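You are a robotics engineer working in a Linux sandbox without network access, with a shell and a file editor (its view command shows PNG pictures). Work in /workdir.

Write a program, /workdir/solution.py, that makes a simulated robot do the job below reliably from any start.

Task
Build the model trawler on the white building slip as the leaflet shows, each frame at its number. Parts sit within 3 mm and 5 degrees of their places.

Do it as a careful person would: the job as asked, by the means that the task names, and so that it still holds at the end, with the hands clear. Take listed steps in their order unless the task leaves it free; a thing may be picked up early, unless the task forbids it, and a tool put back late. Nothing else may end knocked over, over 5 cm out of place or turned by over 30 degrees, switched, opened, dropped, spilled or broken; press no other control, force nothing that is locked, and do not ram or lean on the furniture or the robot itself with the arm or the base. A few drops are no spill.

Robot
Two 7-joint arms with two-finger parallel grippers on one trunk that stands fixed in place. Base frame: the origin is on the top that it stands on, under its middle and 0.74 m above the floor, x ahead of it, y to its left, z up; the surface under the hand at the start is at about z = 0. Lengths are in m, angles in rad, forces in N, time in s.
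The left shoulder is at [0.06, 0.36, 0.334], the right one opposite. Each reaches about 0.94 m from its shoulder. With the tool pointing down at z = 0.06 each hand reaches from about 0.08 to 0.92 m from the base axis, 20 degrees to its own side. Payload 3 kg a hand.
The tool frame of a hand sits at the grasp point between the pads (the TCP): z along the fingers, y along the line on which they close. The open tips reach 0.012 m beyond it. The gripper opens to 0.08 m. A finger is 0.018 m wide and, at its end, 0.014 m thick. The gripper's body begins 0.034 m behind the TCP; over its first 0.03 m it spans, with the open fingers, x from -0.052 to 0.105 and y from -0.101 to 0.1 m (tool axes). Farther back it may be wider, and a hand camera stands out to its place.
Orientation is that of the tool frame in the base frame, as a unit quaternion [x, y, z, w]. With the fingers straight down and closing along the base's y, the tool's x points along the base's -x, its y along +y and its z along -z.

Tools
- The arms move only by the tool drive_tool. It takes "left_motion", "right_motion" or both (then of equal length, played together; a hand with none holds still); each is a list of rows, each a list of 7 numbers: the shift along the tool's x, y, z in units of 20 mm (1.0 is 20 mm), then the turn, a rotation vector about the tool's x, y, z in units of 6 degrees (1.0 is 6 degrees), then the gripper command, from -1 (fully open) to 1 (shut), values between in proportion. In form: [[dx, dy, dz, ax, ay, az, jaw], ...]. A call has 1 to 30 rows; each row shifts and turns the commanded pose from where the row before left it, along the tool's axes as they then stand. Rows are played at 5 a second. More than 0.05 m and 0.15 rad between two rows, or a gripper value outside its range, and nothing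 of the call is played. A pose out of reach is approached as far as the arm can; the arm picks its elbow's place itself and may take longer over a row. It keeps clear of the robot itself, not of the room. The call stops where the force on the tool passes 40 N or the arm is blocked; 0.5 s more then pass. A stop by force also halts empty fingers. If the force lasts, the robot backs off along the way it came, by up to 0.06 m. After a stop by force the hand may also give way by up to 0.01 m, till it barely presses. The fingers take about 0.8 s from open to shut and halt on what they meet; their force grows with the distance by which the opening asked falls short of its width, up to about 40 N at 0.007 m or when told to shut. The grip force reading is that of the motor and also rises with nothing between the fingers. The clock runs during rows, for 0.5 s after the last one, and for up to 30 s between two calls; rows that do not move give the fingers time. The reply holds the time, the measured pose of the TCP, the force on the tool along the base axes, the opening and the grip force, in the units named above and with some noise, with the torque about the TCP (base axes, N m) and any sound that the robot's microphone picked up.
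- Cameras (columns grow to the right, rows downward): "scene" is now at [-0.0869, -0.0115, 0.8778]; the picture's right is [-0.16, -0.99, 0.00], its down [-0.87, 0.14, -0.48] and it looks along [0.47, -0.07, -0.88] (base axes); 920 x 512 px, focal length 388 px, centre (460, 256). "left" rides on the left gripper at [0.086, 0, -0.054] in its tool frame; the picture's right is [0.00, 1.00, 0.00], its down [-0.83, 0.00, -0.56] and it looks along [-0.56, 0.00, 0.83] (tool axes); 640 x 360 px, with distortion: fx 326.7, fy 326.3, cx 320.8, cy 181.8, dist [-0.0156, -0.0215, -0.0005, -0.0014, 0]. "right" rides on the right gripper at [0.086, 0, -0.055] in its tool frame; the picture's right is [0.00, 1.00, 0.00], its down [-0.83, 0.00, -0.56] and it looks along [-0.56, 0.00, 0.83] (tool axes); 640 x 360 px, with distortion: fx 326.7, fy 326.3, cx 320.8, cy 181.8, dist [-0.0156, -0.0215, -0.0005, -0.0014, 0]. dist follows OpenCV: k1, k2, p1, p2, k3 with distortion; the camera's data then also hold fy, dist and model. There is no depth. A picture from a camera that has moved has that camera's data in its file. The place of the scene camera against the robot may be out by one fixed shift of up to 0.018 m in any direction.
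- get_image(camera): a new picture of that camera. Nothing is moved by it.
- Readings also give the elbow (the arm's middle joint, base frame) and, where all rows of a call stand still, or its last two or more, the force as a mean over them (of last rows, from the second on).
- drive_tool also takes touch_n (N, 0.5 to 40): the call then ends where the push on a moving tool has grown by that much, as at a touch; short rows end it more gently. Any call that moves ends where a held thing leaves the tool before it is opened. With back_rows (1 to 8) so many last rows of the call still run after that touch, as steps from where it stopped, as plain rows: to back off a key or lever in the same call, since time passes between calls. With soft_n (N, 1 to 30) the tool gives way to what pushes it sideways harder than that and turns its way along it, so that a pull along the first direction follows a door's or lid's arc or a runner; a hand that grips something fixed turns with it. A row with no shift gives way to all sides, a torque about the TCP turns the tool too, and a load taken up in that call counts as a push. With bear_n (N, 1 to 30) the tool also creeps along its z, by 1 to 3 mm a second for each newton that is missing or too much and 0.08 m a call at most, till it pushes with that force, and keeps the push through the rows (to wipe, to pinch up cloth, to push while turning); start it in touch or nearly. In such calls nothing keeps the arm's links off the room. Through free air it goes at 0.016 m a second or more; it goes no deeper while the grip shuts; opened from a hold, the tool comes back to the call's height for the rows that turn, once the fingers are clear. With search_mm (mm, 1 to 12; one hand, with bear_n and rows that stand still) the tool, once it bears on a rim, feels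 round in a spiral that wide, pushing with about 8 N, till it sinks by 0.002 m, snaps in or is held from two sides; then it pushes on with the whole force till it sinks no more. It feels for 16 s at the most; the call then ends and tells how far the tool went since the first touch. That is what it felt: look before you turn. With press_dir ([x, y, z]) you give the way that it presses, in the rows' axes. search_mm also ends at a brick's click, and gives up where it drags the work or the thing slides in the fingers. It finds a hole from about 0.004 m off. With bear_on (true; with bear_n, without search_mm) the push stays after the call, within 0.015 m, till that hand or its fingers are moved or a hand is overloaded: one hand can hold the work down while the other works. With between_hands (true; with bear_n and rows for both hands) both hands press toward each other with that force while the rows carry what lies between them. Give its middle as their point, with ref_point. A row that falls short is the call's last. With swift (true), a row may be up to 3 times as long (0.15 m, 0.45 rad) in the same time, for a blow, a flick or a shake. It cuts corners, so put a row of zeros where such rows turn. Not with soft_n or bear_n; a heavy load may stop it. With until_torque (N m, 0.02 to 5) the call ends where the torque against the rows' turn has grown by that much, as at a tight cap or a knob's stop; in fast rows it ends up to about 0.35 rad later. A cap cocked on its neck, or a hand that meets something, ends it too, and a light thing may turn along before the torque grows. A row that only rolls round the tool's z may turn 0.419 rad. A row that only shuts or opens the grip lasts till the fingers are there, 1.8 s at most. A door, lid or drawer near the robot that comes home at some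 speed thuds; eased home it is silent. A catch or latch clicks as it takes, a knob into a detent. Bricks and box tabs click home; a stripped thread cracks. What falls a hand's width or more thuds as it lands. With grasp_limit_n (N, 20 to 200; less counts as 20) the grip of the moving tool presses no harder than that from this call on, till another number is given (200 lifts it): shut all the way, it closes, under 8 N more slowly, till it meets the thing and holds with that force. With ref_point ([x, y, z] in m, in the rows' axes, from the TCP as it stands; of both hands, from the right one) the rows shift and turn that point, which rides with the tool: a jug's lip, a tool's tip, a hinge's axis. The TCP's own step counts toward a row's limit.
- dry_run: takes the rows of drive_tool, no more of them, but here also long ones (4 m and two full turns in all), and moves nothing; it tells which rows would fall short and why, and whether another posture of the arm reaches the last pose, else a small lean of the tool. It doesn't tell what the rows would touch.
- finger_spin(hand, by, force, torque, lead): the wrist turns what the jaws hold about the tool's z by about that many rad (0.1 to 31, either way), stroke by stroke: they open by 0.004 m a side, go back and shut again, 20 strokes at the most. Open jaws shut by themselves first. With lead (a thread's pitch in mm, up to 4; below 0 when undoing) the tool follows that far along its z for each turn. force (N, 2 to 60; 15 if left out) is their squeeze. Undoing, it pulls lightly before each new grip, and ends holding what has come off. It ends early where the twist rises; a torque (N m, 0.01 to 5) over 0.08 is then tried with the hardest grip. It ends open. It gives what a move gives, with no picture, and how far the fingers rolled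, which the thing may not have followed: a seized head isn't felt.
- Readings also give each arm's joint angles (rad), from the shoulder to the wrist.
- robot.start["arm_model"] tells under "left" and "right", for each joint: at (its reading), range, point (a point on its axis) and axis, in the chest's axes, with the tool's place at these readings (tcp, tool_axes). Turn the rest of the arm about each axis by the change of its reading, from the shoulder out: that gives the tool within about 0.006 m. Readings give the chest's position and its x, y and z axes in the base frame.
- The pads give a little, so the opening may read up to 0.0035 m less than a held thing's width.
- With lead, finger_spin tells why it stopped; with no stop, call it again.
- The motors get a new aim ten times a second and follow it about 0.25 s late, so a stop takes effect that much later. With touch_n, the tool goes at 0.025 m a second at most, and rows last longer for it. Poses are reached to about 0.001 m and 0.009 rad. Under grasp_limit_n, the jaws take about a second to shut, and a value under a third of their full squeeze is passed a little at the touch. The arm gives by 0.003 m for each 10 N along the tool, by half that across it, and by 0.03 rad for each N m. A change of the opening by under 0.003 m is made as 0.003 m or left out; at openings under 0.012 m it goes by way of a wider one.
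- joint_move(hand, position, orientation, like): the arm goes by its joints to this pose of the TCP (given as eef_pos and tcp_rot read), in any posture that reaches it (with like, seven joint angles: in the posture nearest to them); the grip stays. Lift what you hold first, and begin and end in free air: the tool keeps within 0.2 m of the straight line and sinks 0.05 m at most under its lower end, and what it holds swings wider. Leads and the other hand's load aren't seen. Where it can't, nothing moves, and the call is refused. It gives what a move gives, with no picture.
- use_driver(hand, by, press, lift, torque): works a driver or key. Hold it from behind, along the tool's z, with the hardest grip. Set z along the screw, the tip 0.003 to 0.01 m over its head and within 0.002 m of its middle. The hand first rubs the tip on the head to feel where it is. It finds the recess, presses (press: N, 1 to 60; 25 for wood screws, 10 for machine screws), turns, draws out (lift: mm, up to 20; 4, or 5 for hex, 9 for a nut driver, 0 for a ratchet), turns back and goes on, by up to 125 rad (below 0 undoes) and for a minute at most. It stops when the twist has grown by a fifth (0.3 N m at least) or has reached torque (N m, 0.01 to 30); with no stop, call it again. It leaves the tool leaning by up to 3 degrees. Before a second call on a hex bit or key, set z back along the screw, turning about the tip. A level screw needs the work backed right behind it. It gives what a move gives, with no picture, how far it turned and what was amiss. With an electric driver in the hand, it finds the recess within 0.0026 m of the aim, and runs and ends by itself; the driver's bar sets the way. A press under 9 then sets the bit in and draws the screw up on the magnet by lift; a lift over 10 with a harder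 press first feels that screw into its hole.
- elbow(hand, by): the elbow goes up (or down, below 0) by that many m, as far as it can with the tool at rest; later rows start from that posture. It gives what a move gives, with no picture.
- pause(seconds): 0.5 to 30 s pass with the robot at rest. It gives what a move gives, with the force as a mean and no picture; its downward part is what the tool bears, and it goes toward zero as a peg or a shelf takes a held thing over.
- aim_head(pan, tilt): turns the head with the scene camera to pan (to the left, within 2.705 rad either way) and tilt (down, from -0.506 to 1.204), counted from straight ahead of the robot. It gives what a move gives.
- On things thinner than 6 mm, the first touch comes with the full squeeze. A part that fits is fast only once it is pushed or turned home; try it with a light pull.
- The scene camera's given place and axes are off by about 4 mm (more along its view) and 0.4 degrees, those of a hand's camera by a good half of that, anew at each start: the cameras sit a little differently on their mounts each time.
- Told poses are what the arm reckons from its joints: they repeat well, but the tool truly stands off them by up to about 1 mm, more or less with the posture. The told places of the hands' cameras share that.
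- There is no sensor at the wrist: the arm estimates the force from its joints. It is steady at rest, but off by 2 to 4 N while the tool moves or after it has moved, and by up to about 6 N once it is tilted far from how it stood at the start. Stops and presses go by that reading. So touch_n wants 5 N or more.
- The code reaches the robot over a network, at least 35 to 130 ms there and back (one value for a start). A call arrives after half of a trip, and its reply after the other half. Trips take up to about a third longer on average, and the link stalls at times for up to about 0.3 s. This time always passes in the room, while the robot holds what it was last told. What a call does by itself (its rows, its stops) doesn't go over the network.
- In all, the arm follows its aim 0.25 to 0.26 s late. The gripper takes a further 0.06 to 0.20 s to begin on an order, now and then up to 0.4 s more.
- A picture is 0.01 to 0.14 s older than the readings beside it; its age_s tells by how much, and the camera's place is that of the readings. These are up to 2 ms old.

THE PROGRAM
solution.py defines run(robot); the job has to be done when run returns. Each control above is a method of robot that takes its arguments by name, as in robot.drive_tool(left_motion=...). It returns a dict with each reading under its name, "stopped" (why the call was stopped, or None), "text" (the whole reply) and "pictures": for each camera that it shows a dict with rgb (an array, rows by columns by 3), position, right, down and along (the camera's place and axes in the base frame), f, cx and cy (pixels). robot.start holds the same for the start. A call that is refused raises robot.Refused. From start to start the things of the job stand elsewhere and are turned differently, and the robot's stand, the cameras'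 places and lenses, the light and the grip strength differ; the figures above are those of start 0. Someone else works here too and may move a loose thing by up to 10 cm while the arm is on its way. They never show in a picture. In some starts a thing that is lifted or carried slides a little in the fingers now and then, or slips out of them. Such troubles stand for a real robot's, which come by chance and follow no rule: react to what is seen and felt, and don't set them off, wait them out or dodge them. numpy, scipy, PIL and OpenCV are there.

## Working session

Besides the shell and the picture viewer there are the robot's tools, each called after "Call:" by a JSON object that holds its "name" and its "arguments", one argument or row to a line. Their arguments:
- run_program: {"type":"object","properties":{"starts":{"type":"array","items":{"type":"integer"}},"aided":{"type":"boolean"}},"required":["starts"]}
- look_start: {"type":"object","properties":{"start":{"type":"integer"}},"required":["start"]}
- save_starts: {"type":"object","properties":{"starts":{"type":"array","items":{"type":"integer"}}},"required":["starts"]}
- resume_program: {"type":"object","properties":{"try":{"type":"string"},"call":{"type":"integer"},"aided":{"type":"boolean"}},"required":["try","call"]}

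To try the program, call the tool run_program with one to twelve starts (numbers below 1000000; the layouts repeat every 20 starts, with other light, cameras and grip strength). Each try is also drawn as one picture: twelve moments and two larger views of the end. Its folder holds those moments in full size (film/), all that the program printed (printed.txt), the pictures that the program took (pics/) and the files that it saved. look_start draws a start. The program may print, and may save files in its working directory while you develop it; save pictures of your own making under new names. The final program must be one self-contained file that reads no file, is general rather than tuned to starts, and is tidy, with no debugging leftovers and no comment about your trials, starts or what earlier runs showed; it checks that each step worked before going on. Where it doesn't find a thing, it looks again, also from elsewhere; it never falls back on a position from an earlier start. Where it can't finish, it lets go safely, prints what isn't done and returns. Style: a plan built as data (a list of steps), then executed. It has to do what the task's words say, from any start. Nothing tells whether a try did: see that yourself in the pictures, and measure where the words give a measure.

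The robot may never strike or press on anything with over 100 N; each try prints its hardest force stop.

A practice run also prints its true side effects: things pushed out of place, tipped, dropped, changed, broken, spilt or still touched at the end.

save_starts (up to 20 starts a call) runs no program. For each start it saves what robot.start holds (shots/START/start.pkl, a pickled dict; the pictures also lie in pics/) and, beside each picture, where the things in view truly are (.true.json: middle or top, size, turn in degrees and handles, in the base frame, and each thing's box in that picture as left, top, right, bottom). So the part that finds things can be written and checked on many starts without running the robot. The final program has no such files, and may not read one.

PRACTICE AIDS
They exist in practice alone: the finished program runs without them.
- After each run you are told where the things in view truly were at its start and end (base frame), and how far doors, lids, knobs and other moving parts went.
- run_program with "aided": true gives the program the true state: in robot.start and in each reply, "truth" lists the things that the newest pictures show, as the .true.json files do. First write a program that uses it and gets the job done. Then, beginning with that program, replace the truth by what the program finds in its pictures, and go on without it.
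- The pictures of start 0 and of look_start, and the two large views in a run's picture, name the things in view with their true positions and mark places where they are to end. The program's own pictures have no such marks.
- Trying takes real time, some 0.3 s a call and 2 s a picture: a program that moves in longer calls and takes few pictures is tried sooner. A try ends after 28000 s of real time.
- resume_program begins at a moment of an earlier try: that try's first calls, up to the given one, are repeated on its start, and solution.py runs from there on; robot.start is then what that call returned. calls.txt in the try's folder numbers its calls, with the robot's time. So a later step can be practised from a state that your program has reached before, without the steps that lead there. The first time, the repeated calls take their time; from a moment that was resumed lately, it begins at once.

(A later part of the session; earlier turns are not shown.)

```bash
        lack = HEADROOM - relief.room(apply(self.pose, self.points), 12)
        if lack > 5:
            self.glide((shifted(self.aim, lack * EZ), 10))

    def travel(self, goal, relief):
        """Goes to the goal by the joints, on a way that is clear of the relief."""
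        self.rise_clear(relief)
        start, ((end,), (strain,)) = self.reading("joint angles"), self.arm.solve(goal)
        if not np.isfinite(strain):
            raise Trouble(f"the {self.name} hand cannot reach {goal[:3, 3].round()}")
        needed = min(8, self.clearance(np.array([start, end]), relief).min() - 2)
        for route in self._routes(start, end):
            legs = [np.linspace(a, b, 3 + int(np.abs(b - a).max() / 0.03)) for a, b in zip([start] + route, route)]
            if self.clearance(np.vstack(legs), relief).min() >= needed:
                break
        else:
            raise Trouble(f"the {self.name} hand has no clear way")
        for posture, stop in zip(route, [*self.arm.forward(np.array(route))[0][:-1], goal]):
            stopped = self.rig.call("joint_move", hand=self.name, position=(stop[:3, 3] / 1000).tolist(),
                                    orientation=Rotation.from_matrix(stop[:3, :3]).as_quat().tolist(),
                                    like=posture.tolist())
            self._arrived(stop, stopped, False)

    def snap(self):
        picture = self.rig.robot.get_image(camera=self.name)["pictures"][self.name]
        return View(picture, self.camera, self.pose, self.opening)


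EOF
cat > src/60_parts.py <<'EOF'
# ------------------------------------------------------------------- parts

@dataclass
class Grasp:
    tool: np.ndarray    # pose of the tool in the part's axes
    width: float
    cost: float


def pinches(sites, closing, width, tilts, approach=-EZ):
    """Grasps at the sites (place, cost), both ways round and leaning about the closing axis.

    Those cost less that lean little and have the camera over the part.
    """
    grasps = []
    for (place, cost), way, tilt in itertools.product(sites, (1, -1), tilts):
        y, z = way * closing, rot(closing, tilt) @ approach
        x = np.cross(y, z)
        blind = x[:2] @ place[:2] > 9
        grasps.append(Grasp(pose(place, np.c_[x, y, z]), width, cost + abs(tilt) / 25 + 0.5 * blind))
    return grasps


def either_way(*angles):
    return sorted({sign * angle for angle in angles for sign in (1, -1)})


@dataclass(eq=False)
class Part(Thing):
    name: str = ""
    seat: np.ndarray = None     # its pose in the boat's axes
    entry: float = 0.0          # how far it slides down into its seat
    grasps: list = None         # those with which it can be seated
    rests: list = None          # the ways it can lie; the first is upright
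    twins: tuple = (0,)         # turns about its own z that leave it the same
    stand: Shape = None         # what holds it upright in the kit
    perch: float = 0.0          # how high that stand holds it over the board
    fall: float = 0.0           # it is let go this far above its seat, where the fingers have room to open
    sturdy: bool = False        # it stays put in the fingers while they feel for the seat
    sure: bool = False          # its pose is known and nothing has happened to it since
    placed: bool = False


def make_parts():
    """The parts in the order of the leaflet."""
    upright = [np.eye(3)] * 2
    on_side, on_face = ([rot(axis, 90), rot(axis, -90)] for axis in (EX, EY))
    parts = [Part(keel_shape(), name="keel", seat=pose((0, 0, SHEER)), entry=10, rests=upright + on_side,
                  grasps=pinches([((8, 0, -12), 0), ((-25, 0, -12), 1), ((45, 0, -12), 1)], EY, 4, either_way(0, 10)),
                  stand=KEEL_STAND, sturdy=True)]
    for k, (half, height, _) in enumerate(FRAMES):
        sites = [((0, y, z), abs(y) / 20 + abs(z + 5) / 10)
                 for y in either_way(14, 17, 20, 30) for z in (-2, -5) if abs(y) < half - 1]
        parts.append(Part(frame_shape(k), name=f"frame {k + 1}", seat=pose((STATIONS[k], 0, SHEER)), entry=height,
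                          grasps=pinches(sites, EX, 4, either_way(0, 12, 24, 36)), rests=upright + on_face,
                          twins=(0, 180), stand=FRAME_STAND, perch=50 - height, sturdy=True))
    for name, y in (("port stringer", 21), ("starboard stringer", -21)):
        sites = [((x, 0, 12), 0) for x in (-40, 40)]
        parts.append(Part(stringer_shape(), name=name, seat=pose((-10, y, SHEER - 5)), entry=10,
                          grasps=pinches(sites, EY, 5, either_way(0, 12)), rests=upright + on_side,
                          twins=(0, 180), stand=STRINGER_STAND, perch=5, fall=6.5))
    leans = either_way(0, 8, 16, 26)
    steep = either_way(0, 10, 20, 32, 45, 58)
    parts.append(Part(aft_deck_shape(), name="aft deck", seat=pose((PLUG, 0, SHEER)), entry=7, rests=upright,
                      grasps=pinches([((-4, 0, 19), 0)], EY, 40, leans) + pinches([((0, 0, 32), 0.8)], EX, 24, leans)))
    parts.append(Part(fore_deck_shape(), name="fore deck", seat=pose((HATCH, 0, SHEER)), entry=7, rests=upright,
                      grasps=pinches([((6, 0, 19), 0), ((6, 0, 22), 0.3)], EY, 36, leans)
                      + pinches([((0, 0, 20), 0.3)], EX, 38, leans)))
    sites = [((0, 0, 14), 0), ((0, 0, 19), 0.6)] + [((x, y, 14), 0.8) for x, y in ((8, 0), (-8, 0), (0, 8), (0, -8))]
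    parts.append(Part(wheelhouse_shape(), name="wheelhouse", seat=pose((PLUG, 0, SHEER + 35)), entry=7,
                      grasps=pinches([s for s in sites if not s[0][1]], EY, 40, steep)
                      + pinches([s for s in sites if not s[0][0]], EX, 42, steep),
                      rests=2 * upright + [rot(a, t) for a in (EX, EY) for t in (86, -86)] + [rot(EY, 171)]))
    parts.append(Part(mast_shape(), name="mast", seat=pose((SOCKET, 0, SHEER + 66)), entry=13, rests=upright + on_side,
                      grasps=[g for a in range(0, 180, 30)
                              for g in pinches([((0, 0, 0), 0), ((0, 0, 8), 0.5)], rot(EZ, a) @ EY, 9, steep)],
                      twins=tuple(range(0, 360, 30)), stand=MAST_STAND))
    return parts


EOF
cat > src/70_site.py <<'EOF'
# ---------------------------------------------------- knowing where things are

TABLE, BOARD_TOP, SLIP_TOP = 0.0, 10.0, 26.0
TALLEST = 105.0     # no loose part stands higher


class Site:
    """The hands, and all that has been seen of the work."""

    def __init__(self, robot):
        self.hands = Rig(robot).hands
        self.board, self.leaflet, self.slip = Thing(board_shape()), Thing(leaflet_shape()), Thing(slip_shape())
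        self.parts, self.stands = make_parts(), []
        self.hull = None    # the boat's axes; they lean with the keel in its slot
        self.surveyed = False

    def things(self, *without):
        known = [self.board, self.leaflet, self.slip] + self.stands + self.parts
        return [thing for thing in known if thing.pose is not None and thing not in without]

    @property
    def built(self):
        return [part for part in self.parts if part.placed]

    def move_hull(self, hull):
        self.hull = hull
        for part in self.built:
            part.pose = hull @ part.seat

    def relief(self, *without, extra=()):
        """What the hands have to keep clear of. The free room is taken to end a hand's length beyond the board."""
        bounds = np.array([[-400.0, -500], [720, 500]])
        if self.board.pose is not None:
            corners = apply(self.board.pose, self.board.shape.outline)
            bounds[1] = corners[:, 0].max() + 190, max(corners[:, 1].max() + 220, 500)
            bounds[0, 1] = min(corners[:, 1].min() - 220, -500)
        loads = [hand.load for hand in self.hands]
        lost = not self.surveyed or any(p.pose is not None and not p.sure for p in self.parts)
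        return Relief(self.things(*without, *loads) + list(extra), bounds, TALLEST if lost else TABLE)

    def park(self, hand):
        if not hand.at_home:
            hand.travel(hand.home, self.relief())

    def travel(self, hand, goal):
        """Moves one hand, with the other out of its way."""
        self.park(hand.other)
        hand.travel(goal, self.relief())

    def look(self, target, distance, yaws=None, pitch=5, hands=None, ignoring=()):
        """A view of the target from a free place, as near to one of the yaws and to the pitch as can be."""
        relief = self.relief()
        sight = self.relief(*ignoring, floor=TABLE)
        angles = np.array(list(itertools.product(range(-180, 180, 15), {pitch, 0, 12, 24, 36}, (1, 1.25, 1.6))))
        R = np.array([tool_down(yaw, tilt) for yaw, tilt, _ in angles])
        eyes = target - distance * angles[:, 2:] * (R @ LENS_AXIS)
        goals = poses(eyes - R @ LENS_PLACE, R)
        rays = target + np.linspace(0.12, 1, 40)[:, None] * (eyes - target)[:, None]
        wish = np.abs(angles[:, 1] - pitch) / 20 + 4 * (angles[:, 2] - 1) + 2.5 * (sight.room(rays, 8) < 0)
        if yaws is not None:
            wish += np.abs(wrap(angles[:, :1] - yaws)).min(1) / 15
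        options = []
        for hand in hands or self.hands:
            postures, strain = hand.arm.solve(goals)
            cost = wish + strain + np.abs(postures - hand.reading("joint angles")).max(1) / 4 + 1.5 * hand.at_home
            cost[hand.clearance(postures, relief) < HEADROOM] = np.inf
            options.append((cost.min(), hand, goals[cost.argmin()]))
        cost, hand, goal = min(options, key=lambda option: option[0])
        if not np.isfinite(cost):
            raise Trouble(f"no camera gets a view of {np.round(target)}")
        self.travel(hand, goal)
        if not hand.load and hand.asked < WIDE_OPEN:
            hand.grip(WIDE_OPEN)
        return hand.snap()

    def look_around(self, target, distance, count=2, ignoring=()):
        """Views of the target from several sides."""
        views, yaws = [], None
        for _ in range(count):
            views.append(self.look(target, distance, yaws, ignoring=ignoring))
            used = [math.degrees(math.atan2(-v.hand_pose[0, 1], v.hand_pose[1, 1])) for v in views]
            yaws = [yaw for yaw in range(0, 360, 15) if np.abs(wrap(yaw - np.array(used))).min() > 70] or None
        return views

    def find_slip(self):
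        """Finds the slip, the board under it and the leaflet beside it; returns the views."""
        level, views = [np.eye(3)], []
        for y in (0, 200, -200, 400, -400):
            views.append(self.look(np.array([400, y, TABLE]), 380, [0], 14))
            found = identify(self.slip.shape, views, self.things(self.slip), level, [BOARD_TOP])
            if found and found[0].sound:
                self.slip.pose = found[0].pose
                return views
        raise Trouble("the building slip is nowhere to be seen")

    def find_board_and_leaflet(self, views):
        def off_board(places):
            return (np.abs(apply(inv(self.board.pose), places)[:, :2]) > (360, 160)).any(1)

        for thing, rest, allowed in ((self.board, np.eye(3), None), (self.leaflet, rot(EY, 28), off_board)):
            found = identify(thing.shape, views, self.things(thing), [rest], [TABLE], allowed)
            if not found:
                return
            thing.pose = found[0].pose

    def calibrate(self, hand):
        """Shows the slip to the hand's camera from four sides; returns the views and the slip's pose."""
        target = self.slip.pose[:3, 3] - 15 * EX
        views = [self.look(target, distance, [-hand.side * yaw], pitch, [hand])
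                 for yaw, pitch, distance in ((0, 10, 210), (90, 34, 250), (90, 0, 215), (180, 20, 220))]
        slip, support = calibrate(hand.camera, views, self.slip, [])
        if support < 0.6:
            raise Trouble(f"the {hand.name} camera's views of the slip do not agree")
        return views, slip

    def candidates(self, part, views, near=None, within=150):
        floors = [TABLE, BOARD_TOP, BOARD_TOP, BOARD_TOP + part.perch]
        if part.pose is not None:
            floors += [SLIP_TOP, SLIP_TOP + apply(part.seat, part.shape.outline)[:, 2].min()]

        def allowed(places):
            return np.linalg.norm(places[:, :2] - near[:2], axis=1) < within

        found = identify(part.shape, views, self.things(part), part.rests, floors, None if near is None else allowed)
        return found

    def survey(self):
        """Calibrates both cameras and notes where everything stands."""
        views = self.find_slip()
        self.find_board_and_leaflet(views)
        slips = []
        for hand in sorted(self.hands, key=lambda h: h.at_home):
            close_ups, slip = self.calibrate(hand)
            slips.append(slip)
            end = max(apply(self.board.pose, [(300, 0, 10), (-300, 0, 10)]), key=lambda p: p[1] * hand.side)
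            views += [close_ups[1]] + [self.look(end, 330, [-hand.side * yaw], 12, [hand]) for yaw in (100, 0)]
        self.slip.pose = shifted(turned(slips[0], from_rotvec(rotvec((slips[1] @ inv(slips[0]))[:3, :3]) / 2),
                                        slips[0][:3, 3]), (slips[1] - slips[0])[:3, 3] / 2)
        self.move_hull(self.slip.pose)
        self.find_board_and_leaflet(views)
        for part in sorted(self.parts, key=lambda p: -p.shape.radius):
            found = self.candidates(part, views)
            if found and found[0].sound:
                part.pose, part.sure = found[0].pose, True
                if part.stand and part.pose[2, 2] > 0.95:
                    self.stands.append(Thing(part.stand, part.pose))
        self.surveyed = True

    def examine(self, part, place):
        """Looks for the part closely around a place; tells whether it is there."""
        distance = max(180, 1.6 * part.shape.radius)
        for _ in range(2):
            views = self.look_around(place, distance, ignoring=[part])
            found = self.candidates(part, views, place, 130 + part.shape.radius)
            if not found or found[0].merit < 0.2:
                return False
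            middle = apply(found[0].pose, part.shape.middle)
            if found[0].sound and np.linalg.norm(middle - place) < 0.35 * distance:
                part.pose, part.sure = found[0].pose, True
                return True
            place = middle
        return False

    def locate(self, part):
        """Finds the part where it was last seen, or else anywhere around the board."""
        last = self.slip.pose[:3, 3] if part.pose is None else apply(part.pose, part.shape.middle)
        if part.pose is not None:
            last[2] = min(last[2], self.relief(part, floor=TABLE).heights(last, 8) + 20)
            if self.examine(part, last):
                return
        spots = apply(self.board.pose, [(x, y, 0) for x in (-340, 0, 340) for y in (60, -110)])
        for spot in sorted(spots, key=lambda p: np.linalg.norm(p - last)):
            found = self.candidates(part, self.look_around(spot, 330))
            for guess in [f for f in found[:2] if f.merit > 0.25]:
                if self.examine(part, apply(guess.pose, part.shape.middle)):
                    return
        raise Trouble(f"the {part.name} is nowhere to be seen")

    def measure_hull(self, views):
        """Updates where the hull stands and how it leans; tells whether the views showed it."""
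        things = self.built or [self.slip]
        spread = (0.7, 0.7, 0.3, 3.0 if self.built else 0.05, 0.1, 0.15)
        lean = rotvec((inv(self.slip.pose) @ self.hull)[:3, :3])[0]
        self.move_hull(self.slip.pose @ pose(R=rot(EX, lean)))
        result = fit(things, views, self.things(*things), self.hull, spread, (20, 6, 3))
        if result.sound:
            self.move_hull(result.pose)
        return result.sound


EOF
python3 - <<'EOF'
s=open('/workdir/dev/src/70_site.py').read()
s=s.replace("def relief(self, *without, extra=()):","def relief(self, *without, extra=(), floor=None):")
s=s.replace('''        lost = not self.surveyed or any(p.pose is not None and not p.sure for p in self.parts)
        return Relief(self.things(*without, *loads) + list(extra), bounds, TALLEST if lost else TABLE)''','''        if floor is None:
            astray = not self.surveyed or any(p.pose is not None and not p.sure for p in self.parts)
            floor = TALLEST if astray else TABLE
        return Relief(self.things(*without, *loads) + list(extra), bounds, floor)''')
open('/workdir/dev/src/70_site.py','w').write(s)
s=open('/workdir/dev/src/30_search.py').read()
s=s.replace('''        bare = np.minimum(misfit[PAINT_NO["white"]], misfit[PAINT_NO["black"]] + 1)
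''','''        bare = np.minimum(misfit[PAINT_NO["white" if scene else "mat"]], misfit[PAINT_NO["black"]] + 1)
''')
open('/workdir/dev/src/30_search.py','w').write(s)
EOF
cat > src/80_work.py <<'EOF'
# ------------------------------------------------------- picking and placing

@dataclass
class Move:
    """One way of taking a part to a pose."""

    cost: float
    hand: Hand
    grasp: Grasp
    twin: np.ndarray    # which of its look-alike turns it ends in
    opening: float      # of the fingers on the way to the part
    release: float      # and after letting go


def finger_room(relief, tools, widths, spares):
    """For each tool pose the widest of the openings for which the gripper has room, and a cost for tightness."""
    body = apply_each(tools, BODY_POINTS)
    tight = np.where(relief.room(body, 6) > 3, 0.6 * (relief.room(body, 12) < 8), np.inf)
    costs, openings = np.full(len(tools), np.inf), np.zeros(len(tools))
    for i in np.flatnonzero(np.isfinite(tight)):
        for rank, (spare, margin) in enumerate(spares):
            openings[i] = min(widths[i] + spare, WIDE_OPEN)
            if relief.room(apply(tools[i], finger_points(openings[i])), margin) > 0.5:
                costs[i] = tight[i] + 0.3 * rank
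                break
    return costs, openings


def rise_over(relief, tools, points):
    """How far the points (tool axes) have to rise from each tool pose to be free to travel."""
    return np.maximum(HEADROOM + 2 - relief.room(apply_each(tools, points), 12), 20)


def reach_cost(hand, relief, tools, rises, wanted):
    """The arm's strain at each wanted tool pose and on its way up from there."""
    costs = np.full(len(tools), np.inf)
    if wanted.any():
        high, strain = hand.arm.solve(shifted(tools[wanted], rises[wanted, None] * EZ))
        low, more = hand.arm.solve(tools[wanted], high)
        for postures in (high, low):
            reached, _, joints = hand.arm.forward(postures)
            strain[relief.room_for_arm(reached, joints) < 5] = np.inf
        costs[wanted] = strain + more
    return costs


def plan_move(site, part, goal):
    """The cheapest way for one hand to take the part from where it lies to the goal, or None."""
    grasps, outline = part.grasps, part.shape.outline
    tools, widths = np.array([g.tool for g in grasps]), [g.width for g in grasps]
    bare, before = site.relief(part), site.relief()
    after = site.relief(part, extra=[Thing(part.shape, goal)])
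    picks = part.pose @ tools
    pick_cost, openings = finger_room(before, picks, widths, [(26, 3), (18, 2), (12, 1), (8, 0)])
    pick_cost += [g.cost for g in grasps]
    rises = np.maximum(rise_over(before, picks, finger_points(30)), rise_over(bare, part.pose[None], outline))
    pick_costs = {hand: pick_cost + reach_cost(hand, before, picks, rises, np.isfinite(pick_cost)) + 0.4 * hand.at_home
                  for hand in site.hands}
    moves = []
    for twin in (pose(R=rot(EZ, angle)) for angle in part.twins):
        puts = shifted(goal @ twin @ tools, part.fall * EZ)
        put_cost, releases = finger_room(after, puts, widths, [(16, 2), (12, 1), (9, 0)])
        rises = np.maximum(rise_over(after, puts, finger_points(30)), rise_over(bare, goal[None], outline))
        for hand, cost in pick_costs.items():
            cost = cost + put_cost
            cost += reach_cost(hand, after, puts, rises, np.isfinite(cost))
            i = cost.argmin()
            moves.append(Move(cost[i], hand, grasps[i], twin, openings[i], releases[i]))
    best = min(moves, key=lambda move: move.cost)
    return best if np.isfinite(best.cost) else None


def take(site, part, move):
    """Closes the fingers on the part, after making sure that it is still there."""
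    hand, grasp = move.hand, move.grasp
    tool = part.pose @ grasp.tool
    points = np.vstack([BODY_POINTS, finger_points(move.opening), finger_points(hand.opening)])
    site.travel(hand, shifted(tool, max(rise_over(site.relief(), tool[None], points)[0], 40) * EZ))
    hand.grip(move.opening)
    seen = fit_one(part.shape, part.pose, [hand.snap()], site.things(part), (2, 2, 0.3, 0.3, 0.3, 2))
    part.sure = False
    if not seen.sound or apart(part.shape, seen.pose, part.pose) > 5:
        raise Trouble(f"the {part.name} is not where it was")
    part.pose = seen.pose
    tool = part.pose @ grasp.tool
    if not hand.glide((shifted(tool, 25 * EZ), 5), (tool, 4), touch=7):
        raise Trouble(f"the fingers met something on their way to the {part.name}")
    hand.grip(0)
    if not -4.5 < hand.opening - grasp.width < 2 or hand.opening < 2:
        hand.grip(move.opening)
        raise Trouble(f"the fingers did not close on the {part.name} as planned")
    miss = inv(hand.pose) @ tool
    squared = nudge(np.r_[miss[:3, 3], rotvec(miss[:3, :3])] * (1, 0, 1, 0, 1, 0))
    hand.load, hand.held, hand.width = part, squared @ inv(grasp.tool), grasp.width
    part.sure = True


def lift(site, hand):
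    rise = rise_over(site.relief(), hand.aim[None], hand.points)[0]
    hand.glide((shifted(hand.aim, rise * EZ), 8))


def check_hold(site, hand, view):
    """Tells whether the load sits in the fingers as it should."""
    part = hand.load
    seen = fit([part], [view], site.things(part), hand.pose, (2, 0.3, 2, 0.3, 3, 0.3), (16, 5, 3))
    return seen.sound and apart(part.shape, seen.pose @ hand.held, part.pose) < 1.5


def insert(site, part, move):
    """Lowers the held part into its seat; tells whether it went home."""
    hand, axes = move.hand, site.hull[:3, :3]
    home = site.hull @ part.seat @ move.twin @ inv(hand.held)

    def above(height, x=0.0, y=0.0):
        return shifted(home, axes @ (x, y, height))

    def left_to_go():
        return (hand.pose - home)[:3, 3] @ axes[:, 2]

    hand.glide((above(part.entry + 2), 8))
    for k, (x, y) in enumerate([(0, 0), (0, 0.7), (0, -0.7), (0.7, 0), (-0.7, 0), (0, 1.4), (0, -1.4)]):
        if k:
            height = min(left_to_go(), part.entry) + 2.5
            hand.glide((shifted(hand.aim, 2.5 * axes[:, 2]), 3), (above(height, x, y), 3))
        hand.glide((above(-1.5, x, y), 3), touch=6)
        if left_to_go() > 1.5 and part.sturdy and k < 2:
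            hand.feel_around(1.5 + k, -axes[:, 2])
        if left_to_go() <= 1.5:
            return True
    return False


def let_go(site, part, move):
    """Stands the hull upright by the held part, opens the fingers and draws them away."""
    hand = move.hand
    righting = turn_onto(site.hull[:3, 2], site.slip.pose[:3, 2])
    site.move_hull(turned(site.hull, righting, site.hull[:3, 3]))
    tool = site.hull @ part.seat @ move.twin @ inv(hand.held)
    hand.glide((shifted(tool, 0.3 * EZ), 1.5), (shifted(tool, (0.3 + part.fall) * EZ), 3))
    hand.load, part.pose = None, site.hull @ part.seat
    hand.grip(move.release)
    hand.glide((shifted(hand.aim, max(rise_over(site.relief(), tool[None], hand.points)[0], 35) * EZ), 10))


def is_seated(site, part, views):
    site.measure_hull(views)
    seat = site.hull @ part.seat
    seen = fit_one(part.shape, seat, views, site.things(part), (1.5, 1.5, 1.5, 2, 2, 2))
    return seen.sound and apart(part.shape, seen.pose, seat) < 2.5


def seat(site, part, move):
    """Carries the held part to the hull and seats it."""
    hand = move.hand
    for _ in range(3):
        tool = site.hull @ part.seat @ move.twin @ inv(hand.held)
        site.travel(hand, shifted(tool, rise_over(site.relief(), tool[None], hand.points)[0] * EZ))
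        view = hand.snap()
        check_hold(site, hand, view)
        site.measure_hull([view])
        if insert(site, part, move):
            return
        hand.glide((shifted(hand.aim, (part.entry + 3) * site.hull[:3, 2]), 5))
    raise Trouble(f"the {part.name} does not go into its seat")


def install(site, part):
    if not part.sure:
        site.locate(part)
    move = plan_move(site, part, site.hull @ part.seat)
    if not move:
        part.sure = False
        raise Trouble(f"the {part.name} cannot be gripped as it lies")
    take(site, part, move)
    lift(site, move.hand)
    seat(site, part, move)
    let_go(site, part, move)
    part.placed = True
    if not is_seated(site, part, [move.hand.snap()]):
        views = site.look_around(apply(part.pose, part.shape.middle), 180, ignoring=site.built)
        if not is_seated(site, part, views):
            part.placed = part.sure = False
            raise Trouble(f"the {part.name} does not sit in its place")


EOF
cat > src/90_plan.py <<'EOF'
# ---------------------------------------------------------------- the plan

@dataclass
class Step:
    title: str
    action: object
    arguments: tuple = ()
    tries: int = 3


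def clear_hands(site):
    for hand in sorted(site.hands, key=lambda h: h.at_home):
        site.park(hand)


def make_plan(site):
    return ([Step("survey the table", Site.survey)]
            + [Step(f"seat the {part.name}", install, (part,), 4) for part in site.parts]
            + [Step("take the hands away", clear_hands)])


def carry_out(site, step):
    for _ in range(step.tries):
        try:
            step.action(site, *step.arguments)
            return True
        except Trouble as trouble:
            print(f"{step.title}: {trouble}")
            if any(hand.load for hand in site.hands):
                return False
    return False


def run(robot):
    site = Site(robot)
    plan = make_plan(site)
    for done, step in enumerate(plan):
        if not carry_out(site, step):
            print("Not done:", "; ".join(step.title for step in plan[done:]))
            return
    print("The trawler is built.")
EOF
cat > debug.py <<'EOF'


# ================= development hooks (not part of the final program)
import pickle as _pk, time as _tm, sys as _sys, traceback as _tb
np.set_printoptions(precision=2,suppress=True,linewidth=200)
_D={'n':0,'calls':0,'log':None,'site':None,'truth':[],'quiet':0,'t':0}
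def _log(*a):
    if _D['log'] is None: _D['log']=open('log.txt','w')
    print(f"#{_D['calls']} t{_D['t']:.0f}",*a,file=_D['log'],flush=True)
def _say(T): return f"{T[:3,3].round(1)} yaw {math.degrees(math.atan2(T[1,0],T[0,0])):.1f} tilt {math.degrees(math.acos(min(1,abs(T[2,2])))):.1f}"
def _fs(f): return f"s{f.support:.2f} m{f.match:.2f} n{f.points}"
def _wrap(owner,name,after=None,before=None):
    f=owner[name] if isinstance(owner,dict) else getattr(owner,name)
    def g(*a,**k):
        if before: before(*a,**k)
        r=f(*a,**k)
        if after: after(r,*a,**k)
        return r
    if isinstance(owner,dict): owner[name]=g
    else: setattr(owner,name,g)
_G=globals()
def _name(shape):
    s=_D['site']
    return next((getattr(t,'name',n) for t,n in [(s.board,'board'),(s.slip,'slip'),(s.leaflet,'leaflet')]+[(p,'') for p in s.parts] if t.shape is shape),'?')
def _state(s):
    return dict(poses=[t.pose for t in (s.board,s.leaflet,s.slip)],hull=s.hull,surveyed=s.surveyed,parts=[{k:v for k,v in vars(p).items() if k in('pose','sure','placed')} for p in s.parts],
        stands=[(next(i for i,p in enumerate(s.parts) if p.stand is t.shape),t.pose) for t in s.stands],
        hands=[dict(offset=h.camera.offset,casts=h.camera.casts[:6],aim=h.aim,asked=h.asked,load=s.parts.index(h.load) if h.load else None,held=h.held,width=h.width) for h in s.hands])
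def _restore(s,d):
    for t,T in zip((s.board,s.leaflet,s.slip),d['poses']): t.pose=T
    s.hull,s.surveyed=d['hull'],d['surveyed']; s.stands=[Thing(s.parts[i].stand,T) for i,T in d['stands']]
    for p,v in zip(s.parts,d['parts']): vars(p).update(v)
    for h,v in zip(s.hands,d['hands']):
        h.camera.offset,h.camera.casts,h.aim,h.asked,h.held,h.width=v['offset'],list(v['casts']),v['aim'],v['asked'],v['held'],v['width']; h.load=None if v['load'] is None else s.parts[v['load']]
def _snap(self):
    a=self.rig.robot.get_image(camera=self.name); _D['calls']+=1; _D['truth']=a.get('truth',[])
    why=[f.name for f in _tb.extract_stack()[:-1] if f.name not in('g','look','look_around','<listcomp>')][-1]
    p=dict(a['pictures'][self.name]); p['png']=cv2.imencode('.png',np.asarray(p.pop('rgb'),np.uint8))[1]
    _pk.dump(dict(pictures={self.name:p},truth=_D['truth'],state={k:v for k,v in self.rig.readings.items() if k not in('pictures','truth')},site=_state(_D['site']),call=_D['calls']),open(f"{_D['n']:03d}_{self.name}_{why}.pkl",'wb'))
    _log('SNAP',_D['n'],self.name,why); _D['n']+=1
    return View(a['pictures'][self.name],self.camera,self.pose,self.opening)
def _called(r,rig,control,**k): _D['calls']+=1; _D['t']=rig.readings['time_s']; _D['last']=control[0]+('T' if 'touch_n' in k else 'S' if 'search_mm' in k else '')
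def _arr(h,goal,stopped,may): _log(' ',_D['last'],h.name[0],goal[:3,3].round(1),'err',(h.pose-goal)[:3,3].round(1),rotvec((h.pose@inv(goal))[:3,:3]).round(1),'F',h.reading('contact_force'),f'w{h.opening:.1f}',(stopped or '')[20:70])
def _fit(r,things,views,scene,frame,*a,**k):
    if not _D['quiet']: _log('  FIT',_name(things[0].shape) if len(things)==1 else 'hull',_fs(r),'d',r.change,'+-',r.doubt,_say(r.pose))
def _q(*a,**k): _D['quiet']=1; _D['t0']=_tm.process_time()
def _ident(r,shape,*a,**k): _D['quiet']=0; _log('IDENT',_name(shape),f"{_tm.process_time()-_D['t0']:.1f}s",' | '.join(_fs(f)+' '+_say(f.pose) for f in r[:3]))
def _step(site,step):
    _log('=== STEP',step.title); _pk.dump(_state(site),open(f"state_{_D['calls']:03d}.pk",'wb'))
def _tr(self,*a): Exception.__init__(self,*a); _log('!!TROUBLE',*a)
def _hook():
    Hand.snap=_snap; Trouble.__init__=_tr
    _wrap(Rig,'call',_called); _wrap(Hand,'_arrived',before=_arr); _wrap(_G,'fit',_fit); _wrap(_G,'identify',_ident,_q); _wrap(_G,'carry_out',before=_step)
    _wrap(Hand,'grip',lambda r,h,*a:_log('  grip',a,f'{h.opening:.1f}',h.reading('grip_force'),'F',h.reading('contact_force')))
    _wrap(Site,'__init__',lambda r,s,*a:_D.update(site=s))
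    _wrap(_G,'calibrate',lambda r,c,*a:_log('CAL',c.offset[:3,3],_say(r[0]),r[1]))
    _wrap(_G,'plan_move',lambda m,s,p,g,*a,**k:_log('PLAN',p.name,_say(p.pose),m and f"{m.hand.name} cost {m.cost:.2f} at {m.grasp.tool[:3,3]} x {m.grasp.tool[:3,0]} z {m.grasp.tool[:3,2]} twin {m.twin[0,0]:.1f} open {m.opening} {m.release}"))
    for n in ('insert','is_seated','check_hold'): _wrap(_G,n,lambda r,*a,n=n,**k:_log(n.upper(),r))
EOF
cat > build.sh <<'EOF'
#!/bin/bash
# build.sh [final]
cd /workdir/dev
if [ "$1" = final ]; then cat src/*.py > ../solution.py; else (cat src/*.py debug.py; echo '_hook()'; [ -n "$1" ] && cat $1) > ../solution.py; fi
python3 -c "compile(open('/workdir/solution.py').read(),'s','exec')"; wc -l ../solution.py
EOF
chmod +x build.sh; ./build.sh
cat > fake.py <<'EOF'
"""kinematic stand-in for the robot: pictures are drawn from the models; checks code paths and planning only"""
from dv import *
exec(open('/workdir/dev/debug.py').read().replace("_G=globals()","import dv; _G=vars(dv)"))
class Fake:
    class Refused(Exception): pass
    def __init__(s,n,tweak=None):
        st=s.start=pickle.load(open(f'/workdir/shots/{n}/start.pkl','rb')); s.st={k:v for k,v in st.items() if k!='pictures'}
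        tr={t['name']:t for c in('scene','right','left') for t in json.load(open(f'/workdir/shots/{n}/pics/000_{c}.true.json'))['things'] if t['centre'][2]<0.3}
        yc=tr['building slip']['centre'][1]*1000; P=nominal(pose((357.35,yc,26),BOAT)); w=tr['trawler wheelhouse']
        R=rot(EZ,w['yaw'])@rot(EY,-w['tilt']); P['wh']=Thing(wheelhouse_shape(),pose(np.array(w['centre'])*1000-2*R[:,2],R))
        s.P=P; s.fixed=list(stands(P).values())+[Thing(board_shape(),shifted(P['slip'].pose,(0,-10,-16))),Thing(leaflet_shape(),pose((tr['leaflet']['centre'][0]*1000-96,tr['leaflet']['centre'][1]*1000,0),rot(EY,28)))]
        if tweak: tweak(P)
        s.arm={h:Arm(st['arm_model'][h],pose((0,0,334.1))) for h in('left','right')}; s.held={}
        s.T={h:pose(np.array(st[h+'_eef_pos'])*1000,Rotation.from_quat(st[h+'_tcp_rot']).as_matrix()) for h in s.arm}
        c=[np.mean(p[:2],0).tolist()+[(p[3]+2*p[4])/3] for p in PAINTS.values()]+[[0,0,-0.45]]; c=np.array(c); l=np.c_[c[:,0],0*c[:,0],c[:,1]]
        s.col=220*np.exp(l-l.mean(1,keepdims=True)+c[:,2:])
    def _set(s,h,T,q):
        s.T[h]=T; s.st=dict(s.st); s.st.update({h+'_eef_pos':T[:3,3]/1000,h+'_tcp_rot':Rotation.from_matrix(T[:3,:3]).as_quat(),h+'_joint angles':q,'stopped':None})
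        if h in s.held: s.held[h][0].pose=T@s.held[h][1]
        return s.st
    def joint_move(s,hand,position,orientation,like):
        s.st['time_s']+=0.8+np.abs(np.array(like)-s.st[hand+'_joint angles']).max()/0.75
        return s._set(hand,pose(np.array(position)*1000,Rotation.from_quat(orientation).as_matrix()),like)
    def pause(s,seconds): return s.st
    def drive_tool(s,**k):
        h='left' if 'left_motion' in k else 'right'; T=s.T[h]; rows=k[h+'_motion']; assert len(rows)<=30; s.st['time_s']+=0.5+0.2*len(rows)
        for r in rows: assert np.linalg.norm(r[:3])<2.5 and np.linalg.norm(r[3:6])<1.43 and abs(r[6])<=1; T=T@nudge(np.array(r[:6])*[20,20,20,6,6,6])
        w=(1-r[6])*40
        if w==0 and h not in s.held:
            for t in s.P.values():
                p=apply(inv(T)@t.pose,np.vstack([(lambda g:g[lies_on(g,c,n)])(grid_over(c,n,900)) for c,n,_ in t.shape.faces if np.linalg.norm(area_vector(c))>1])) if np.linalg.norm(t.pose[:3,3]-T[:3,3])<t.shape.radius+30 else np.zeros((0,3))
                p=p[(abs(p[:,0])<9)&(abs(p[:,2]-3)<9)&(abs(p[:,1])<s.st[h+'_width']*500)]
                if len(p): s.held[h]=(t,inv(T)@t.pose,np.ptp(p[:,1]))
        if w>0 and h in s.held:
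            t=s.held.pop(h)[0]
            if t in (s.P['s0'],s.P['s1']) and 80<t.pose[2,3]<95: t.pose[2,3]=81
        s.st[h+'_width']=(s.held[h][2] if h in s.held else w)/1000
        q,c=s.arm[h].solve(T,np.array(s.st[h+'_joint angles']))
        if not np.isfinite(c[0]): print('ROWS OUT OF REACH',h,T[:3,3])
        return s._set(h,T,q[0])
    def get_image(s,camera):
        C=s.T[camera]@pose(LENS_PLACE,np.c_[EY,np.cross(LENS_AXIS,EY),LENS_AXIS]); L=Lens(C,(980.,980.),(961,541),(1920,1080))
        L.fingers=[Thing(FINGER,s.T[h]@pose(R=rot(EZ,t))@pose((0,s.st[h+'_width']*500,0))) for t in(0,180) for h in s.T]
        th=list(s.P.values())+s.fixed; n,p,f=L.render(th); N=np.vstack([EZ]+[t.shape.table[2]@t.pose[:3,:3].T for t in L.fingers+th])
        p[f==0]=PAINT_NO['white']; rgb=np.float32(s.col)[p]*np.float32(0.8+N@[0.1,0.06,0.25])[f][...,None]
        rgb=cv2.GaussianBlur(cv2.resize(rgb,(640,360),interpolation=cv2.INTER_AREA),(0,0),0.7)+RNG.normal(size=(360,640,1))
        return {'pictures':{camera:dict(rgb=rgb.clip(0,255).astype(np.uint8),position=C[:3,3]/1000,right=C[:3,0],down=C[:3,1],along=C[:3,2],f=980/3,cx=320,cy=180)}}
if __name__=='__main__':
    n=int(sys.argv[1]); d=f'/tmp/fake{n}'; os.system(f'rm -rf {d}; mkdir {d}'); os.chdir(d); _hook(); F=Fake(n); t=time.time(); dv.run(F); print(time.time()-t,F.st['time_s'])
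EOF
export OMP_NUM_THREADS=1 OPENBLAS_NUM_THREADS=1; (timeout 550 python3 fake.py 13 > o1 2>&1 &) ; timeout 550 python3 fake.py 5; sleep 5; cat o1; grep -v '^#[0-9]* t[0-9]*  ' /tmp/fake5/log.txt | grep -v SNAP | cut -c1-170 | head -60
```

```text
1688 ../solution.py
seat the keel: the right hand has no clear way
seat the keel: the right hand has no clear way
seat the keel: the right hand has no clear way
seat the keel: the right hand has no clear way
Not done: seat the keel; seat the frame 1; seat the frame 2; seat the frame 3; seat the frame 4; seat the frame 5; seat the frame 6; seat the frame 7; seat the port stringer; seat the starboard stringer; seat the aft deck; seat the fore deck; seat the wheelhouse; seat the mast; take the hands away
37.986714363098145 40.13672589807726
seat the keel: the left hand has no clear way
seat the keel: the left hand has no clear way
seat the keel: the left hand has no clear way
seat the keel: the left hand has no clear way
Not done: seat the keel; seat the frame 1; seat the frame 2; seat the frame 3; seat the frame 4; seat the frame 5; seat the frame 6; seat the frame 7; seat the port stringer; seat the starboard stringer; seat the aft deck; seat the fore deck; seat the wheelhouse; seat the mast; take the hands away
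35.82254195213318 39.475529659317026
#0 t0 === STEP survey the table
#4 t6 IDENT slip 0.3s s0.87 m0.92 n700 [357.5 100.   26.1] yaw -90.0 tilt 0.1
#4 t6 IDENT board 0.4s s0.93 m0.77 n360 [357.2  89.6  10. ] yaw -90.0 tilt 0.0 | s0.93 m0.77 n360 [357.3  89.7  10. ] yaw -90.0 tilt 0.0 | s0.93 m0.77 n359 [357.2  89.6  
#4 t6 IDENT leaflet 0.3s s0.94 m0.81 n212 [547.1  20.3   1.2] yaw 0.1 tilt 27.9 | s0.94 m0.81 n212 [547.   20.3   1.2] yaw 0.1 tilt 27.9 | s0.93 m0.81 n212 [547.1  20.3  
#12 t13 CAL [ 0.03 -0.03  0.15] [357.3 100.   26.1] yaw -90.0 tilt 0.1 0.8531686067581177
#26 t32 CAL [0.05 0.01 0.19] [357.3 100.   26.1] yaw -90.0 tilt 0.1 0.8636795282363892
#30 t37 IDENT board 2.8s s0.97 m0.72 n2642 [357.3  90.   10.1] yaw -90.0 tilt 0.0 | s0.97 m0.72 n2634 [357.3  90.   10.1] yaw -90.0 tilt 0.0 | s0.97 m0.72 n2639 [357.3  9
#30 t37 IDENT leaflet 0.9s s0.81 m0.78 n838 [547.2  19.4   0.8] yaw 0.1 tilt 27.9 | s0.85 m0.78 n836 [547.4  19.5   0.7] yaw 0.1 tilt 27.8 | s0.83 m0.78 n834 [547.3  19.5
#30 t37 IDENT keel 2.7s s0.85 m0.93 n1409 [269.4 100.   70. ] yaw -90.0 tilt 0.1 | s0.85 m0.93 n1408 [269.4 100.   70. ] yaw -90.0 tilt 0.1 | s0.80 m0.92 n1407 [269.4  80
#30 t37 IDENT port stringer 1.5s s0.90 m0.85 n529 [217.5 224.8  20.1] yaw -90.0 tilt 0.1 | s0.74 m0.84 n507 [217.5 -44.9  20.1] yaw -90.0 tilt 0.1 | s0.74 m0.83 n508 [217
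#30 t37 IDENT starboard stringer 1.5s s0.74 m0.83 n508 [217.5 -44.8  20.1] yaw -90.0 tilt 0.1 | s0.74 m0.84 n508 [217.5 -44.8  20.1] yaw 90.0 tilt 0.1 | s0.74 m0.83 n508 
#30 t37 IDENT fore deck 2.4s s0.83 m0.92 n1155 [475.4  20.4  10. ] yaw -90.0 tilt 0.0 | s0.83 m0.92 n1155 [475.4  20.4  10. ] yaw -90.0 tilt 0.0 | s0.83 m0.92 n1156 [475.
#30 t37 IDENT aft deck 3.3s s0.86 m0.90 n1547 [475.4 173.7  10.1] yaw -90.0 tilt 0.0 | s0.86 m0.90 n1548 [475.4 173.7  10. ] yaw -90.0 tilt 0.0 | s0.85 m0.90 n1547 [475.4
#30 t37 IDENT frame 4 1.5s s0.81 m0.90 n391 [ 417.4 -180.    60. ] yaw -0.0 tilt 0.1 | s0.79 m0.90 n392 [ 417.4 -180.    60. ] yaw 180.0 tilt 0.1 | s0.80 m0.90 n389 [ 417
#30 t37 IDENT frame 3 1.3s s0.82 m0.89 n316 [477.9 359.7  58.6] yaw -0.1 tilt 0.0 | s0.81 m0.89 n317 [477.9 359.7  58.6] yaw 180.0 tilt 0.1 | s0.79 m0.89 n317 [477.3 359.
#30 t37 IDENT frame 5 1.1s s0.80 m0.77 n250 [297.5 360.   60.2] yaw 0.0 tilt 0.1 | s0.80 m0.77 n250 [297.5 360.   60.2] yaw 0.0 tilt 0.1 | s0.79 m0.77 n254 [297.5 360.   
#30 t37 IDENT frame 2 1.8s s0.79 m0.86 n319 [ 297.4 -180.    60. ] yaw 180.0 tilt 0.0 | s0.78 m0.86 n319 [ 297.4 -180.    60. ] yaw -0.1 tilt 0.0 | s0.80 m0.85 n318 [ 297
#30 t37 IDENT mast 1.9s s0.59 m0.78 n254 [ 487.3 -225.    72. ] yaw -143.6 tilt 0.0 | s0.57 m0.76 n251 [ 487.4 -225.    72.1] yaw -70.5 tilt 0.0 | s0.58 m0.77 n250 [ 487.
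#30 t37 IDENT frame 6 1.9s s0.77 m0.86 n312 [ 357.4 -180.    60.1] yaw 180.0 tilt 0.1 | s0.75 m0.86 n322 [ 357.4 -180.    60.1] yaw -0.1 tilt 0.1 | s0.78 m0.86 n312 [ 357
#30 t37 IDENT frame 1 1.3s s0.76 m0.77 n197 [357.3 360.   60.1] yaw 0.0 tilt 0.0 | s0.76 m0.77 n198 [357.3 360.   60.2] yaw -0.0 tilt 0.0 | s0.71 m0.77 n203 [357.3 360.  
#30 t37 IDENT wheelhouse 2.1s s0.73 m0.77 n369 [ 371. -287.   27.] yaw 53.8 tilt 0.0 | s0.74 m0.77 n370 [ 371. -287.   27.] yaw 53.6 tilt 0.0 | s0.47 m0.37 n325 [ 371.3 -
#30 t37 IDENT frame 7 1.4s s0.71 m0.66 n161 [417.4 360.   60. ] yaw -179.9 tilt 0.1 | s0.68 m0.66 n163 [417.4 360.   60. ] yaw 0.1 tilt 0.1 | s0.70 m0.65 n159 [417.5 360.
#30 t37 === STEP seat the keel
#30 t37 PLAN keel [269.4 100.   70. ] yaw -90.0 tilt 0.1 right cost 0.40 at [  8.   0. -12.] x [ 1. -0.  0.] z [ 0.  0. -1.] twin 1.0 open 30.0 20.0
#31 t40 !!TROUBLE the right hand has no clear way
#31 t40 PLAN keel [269.4 100.   70. ] yaw -90.0 tilt 0.1 right cost 0.40 at [  8.   0. -12.] x [ 1. -0.  0.] z [ 0.  0. -1.] twin 1.0 open 30.0 20.0
#31 t40 !!TROUBLE the right hand has no clear way
#31 t40 PLAN keel [269.4 100.   70. ] yaw -90.0 tilt 0.1 right cost 0.40 at [  8.   0. -12.] x [ 1. -0.  0.] z [ 0.  0. -1.] twin 1.0 open 30.0 20.0
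#31 t40 !!TROUBLE the right hand has no clear way
#31 t40 PLAN keel [269.4 100.   70. ] yaw -90.0 tilt 0.1 right cost 0.40 at [  8.   0. -12.] x [ 1. -0.  0.] z [ 0.  0. -1.] twin 1.0 open 30.0 20.0
#31 t40 !!TROUBLE the right hand has no clear way
```

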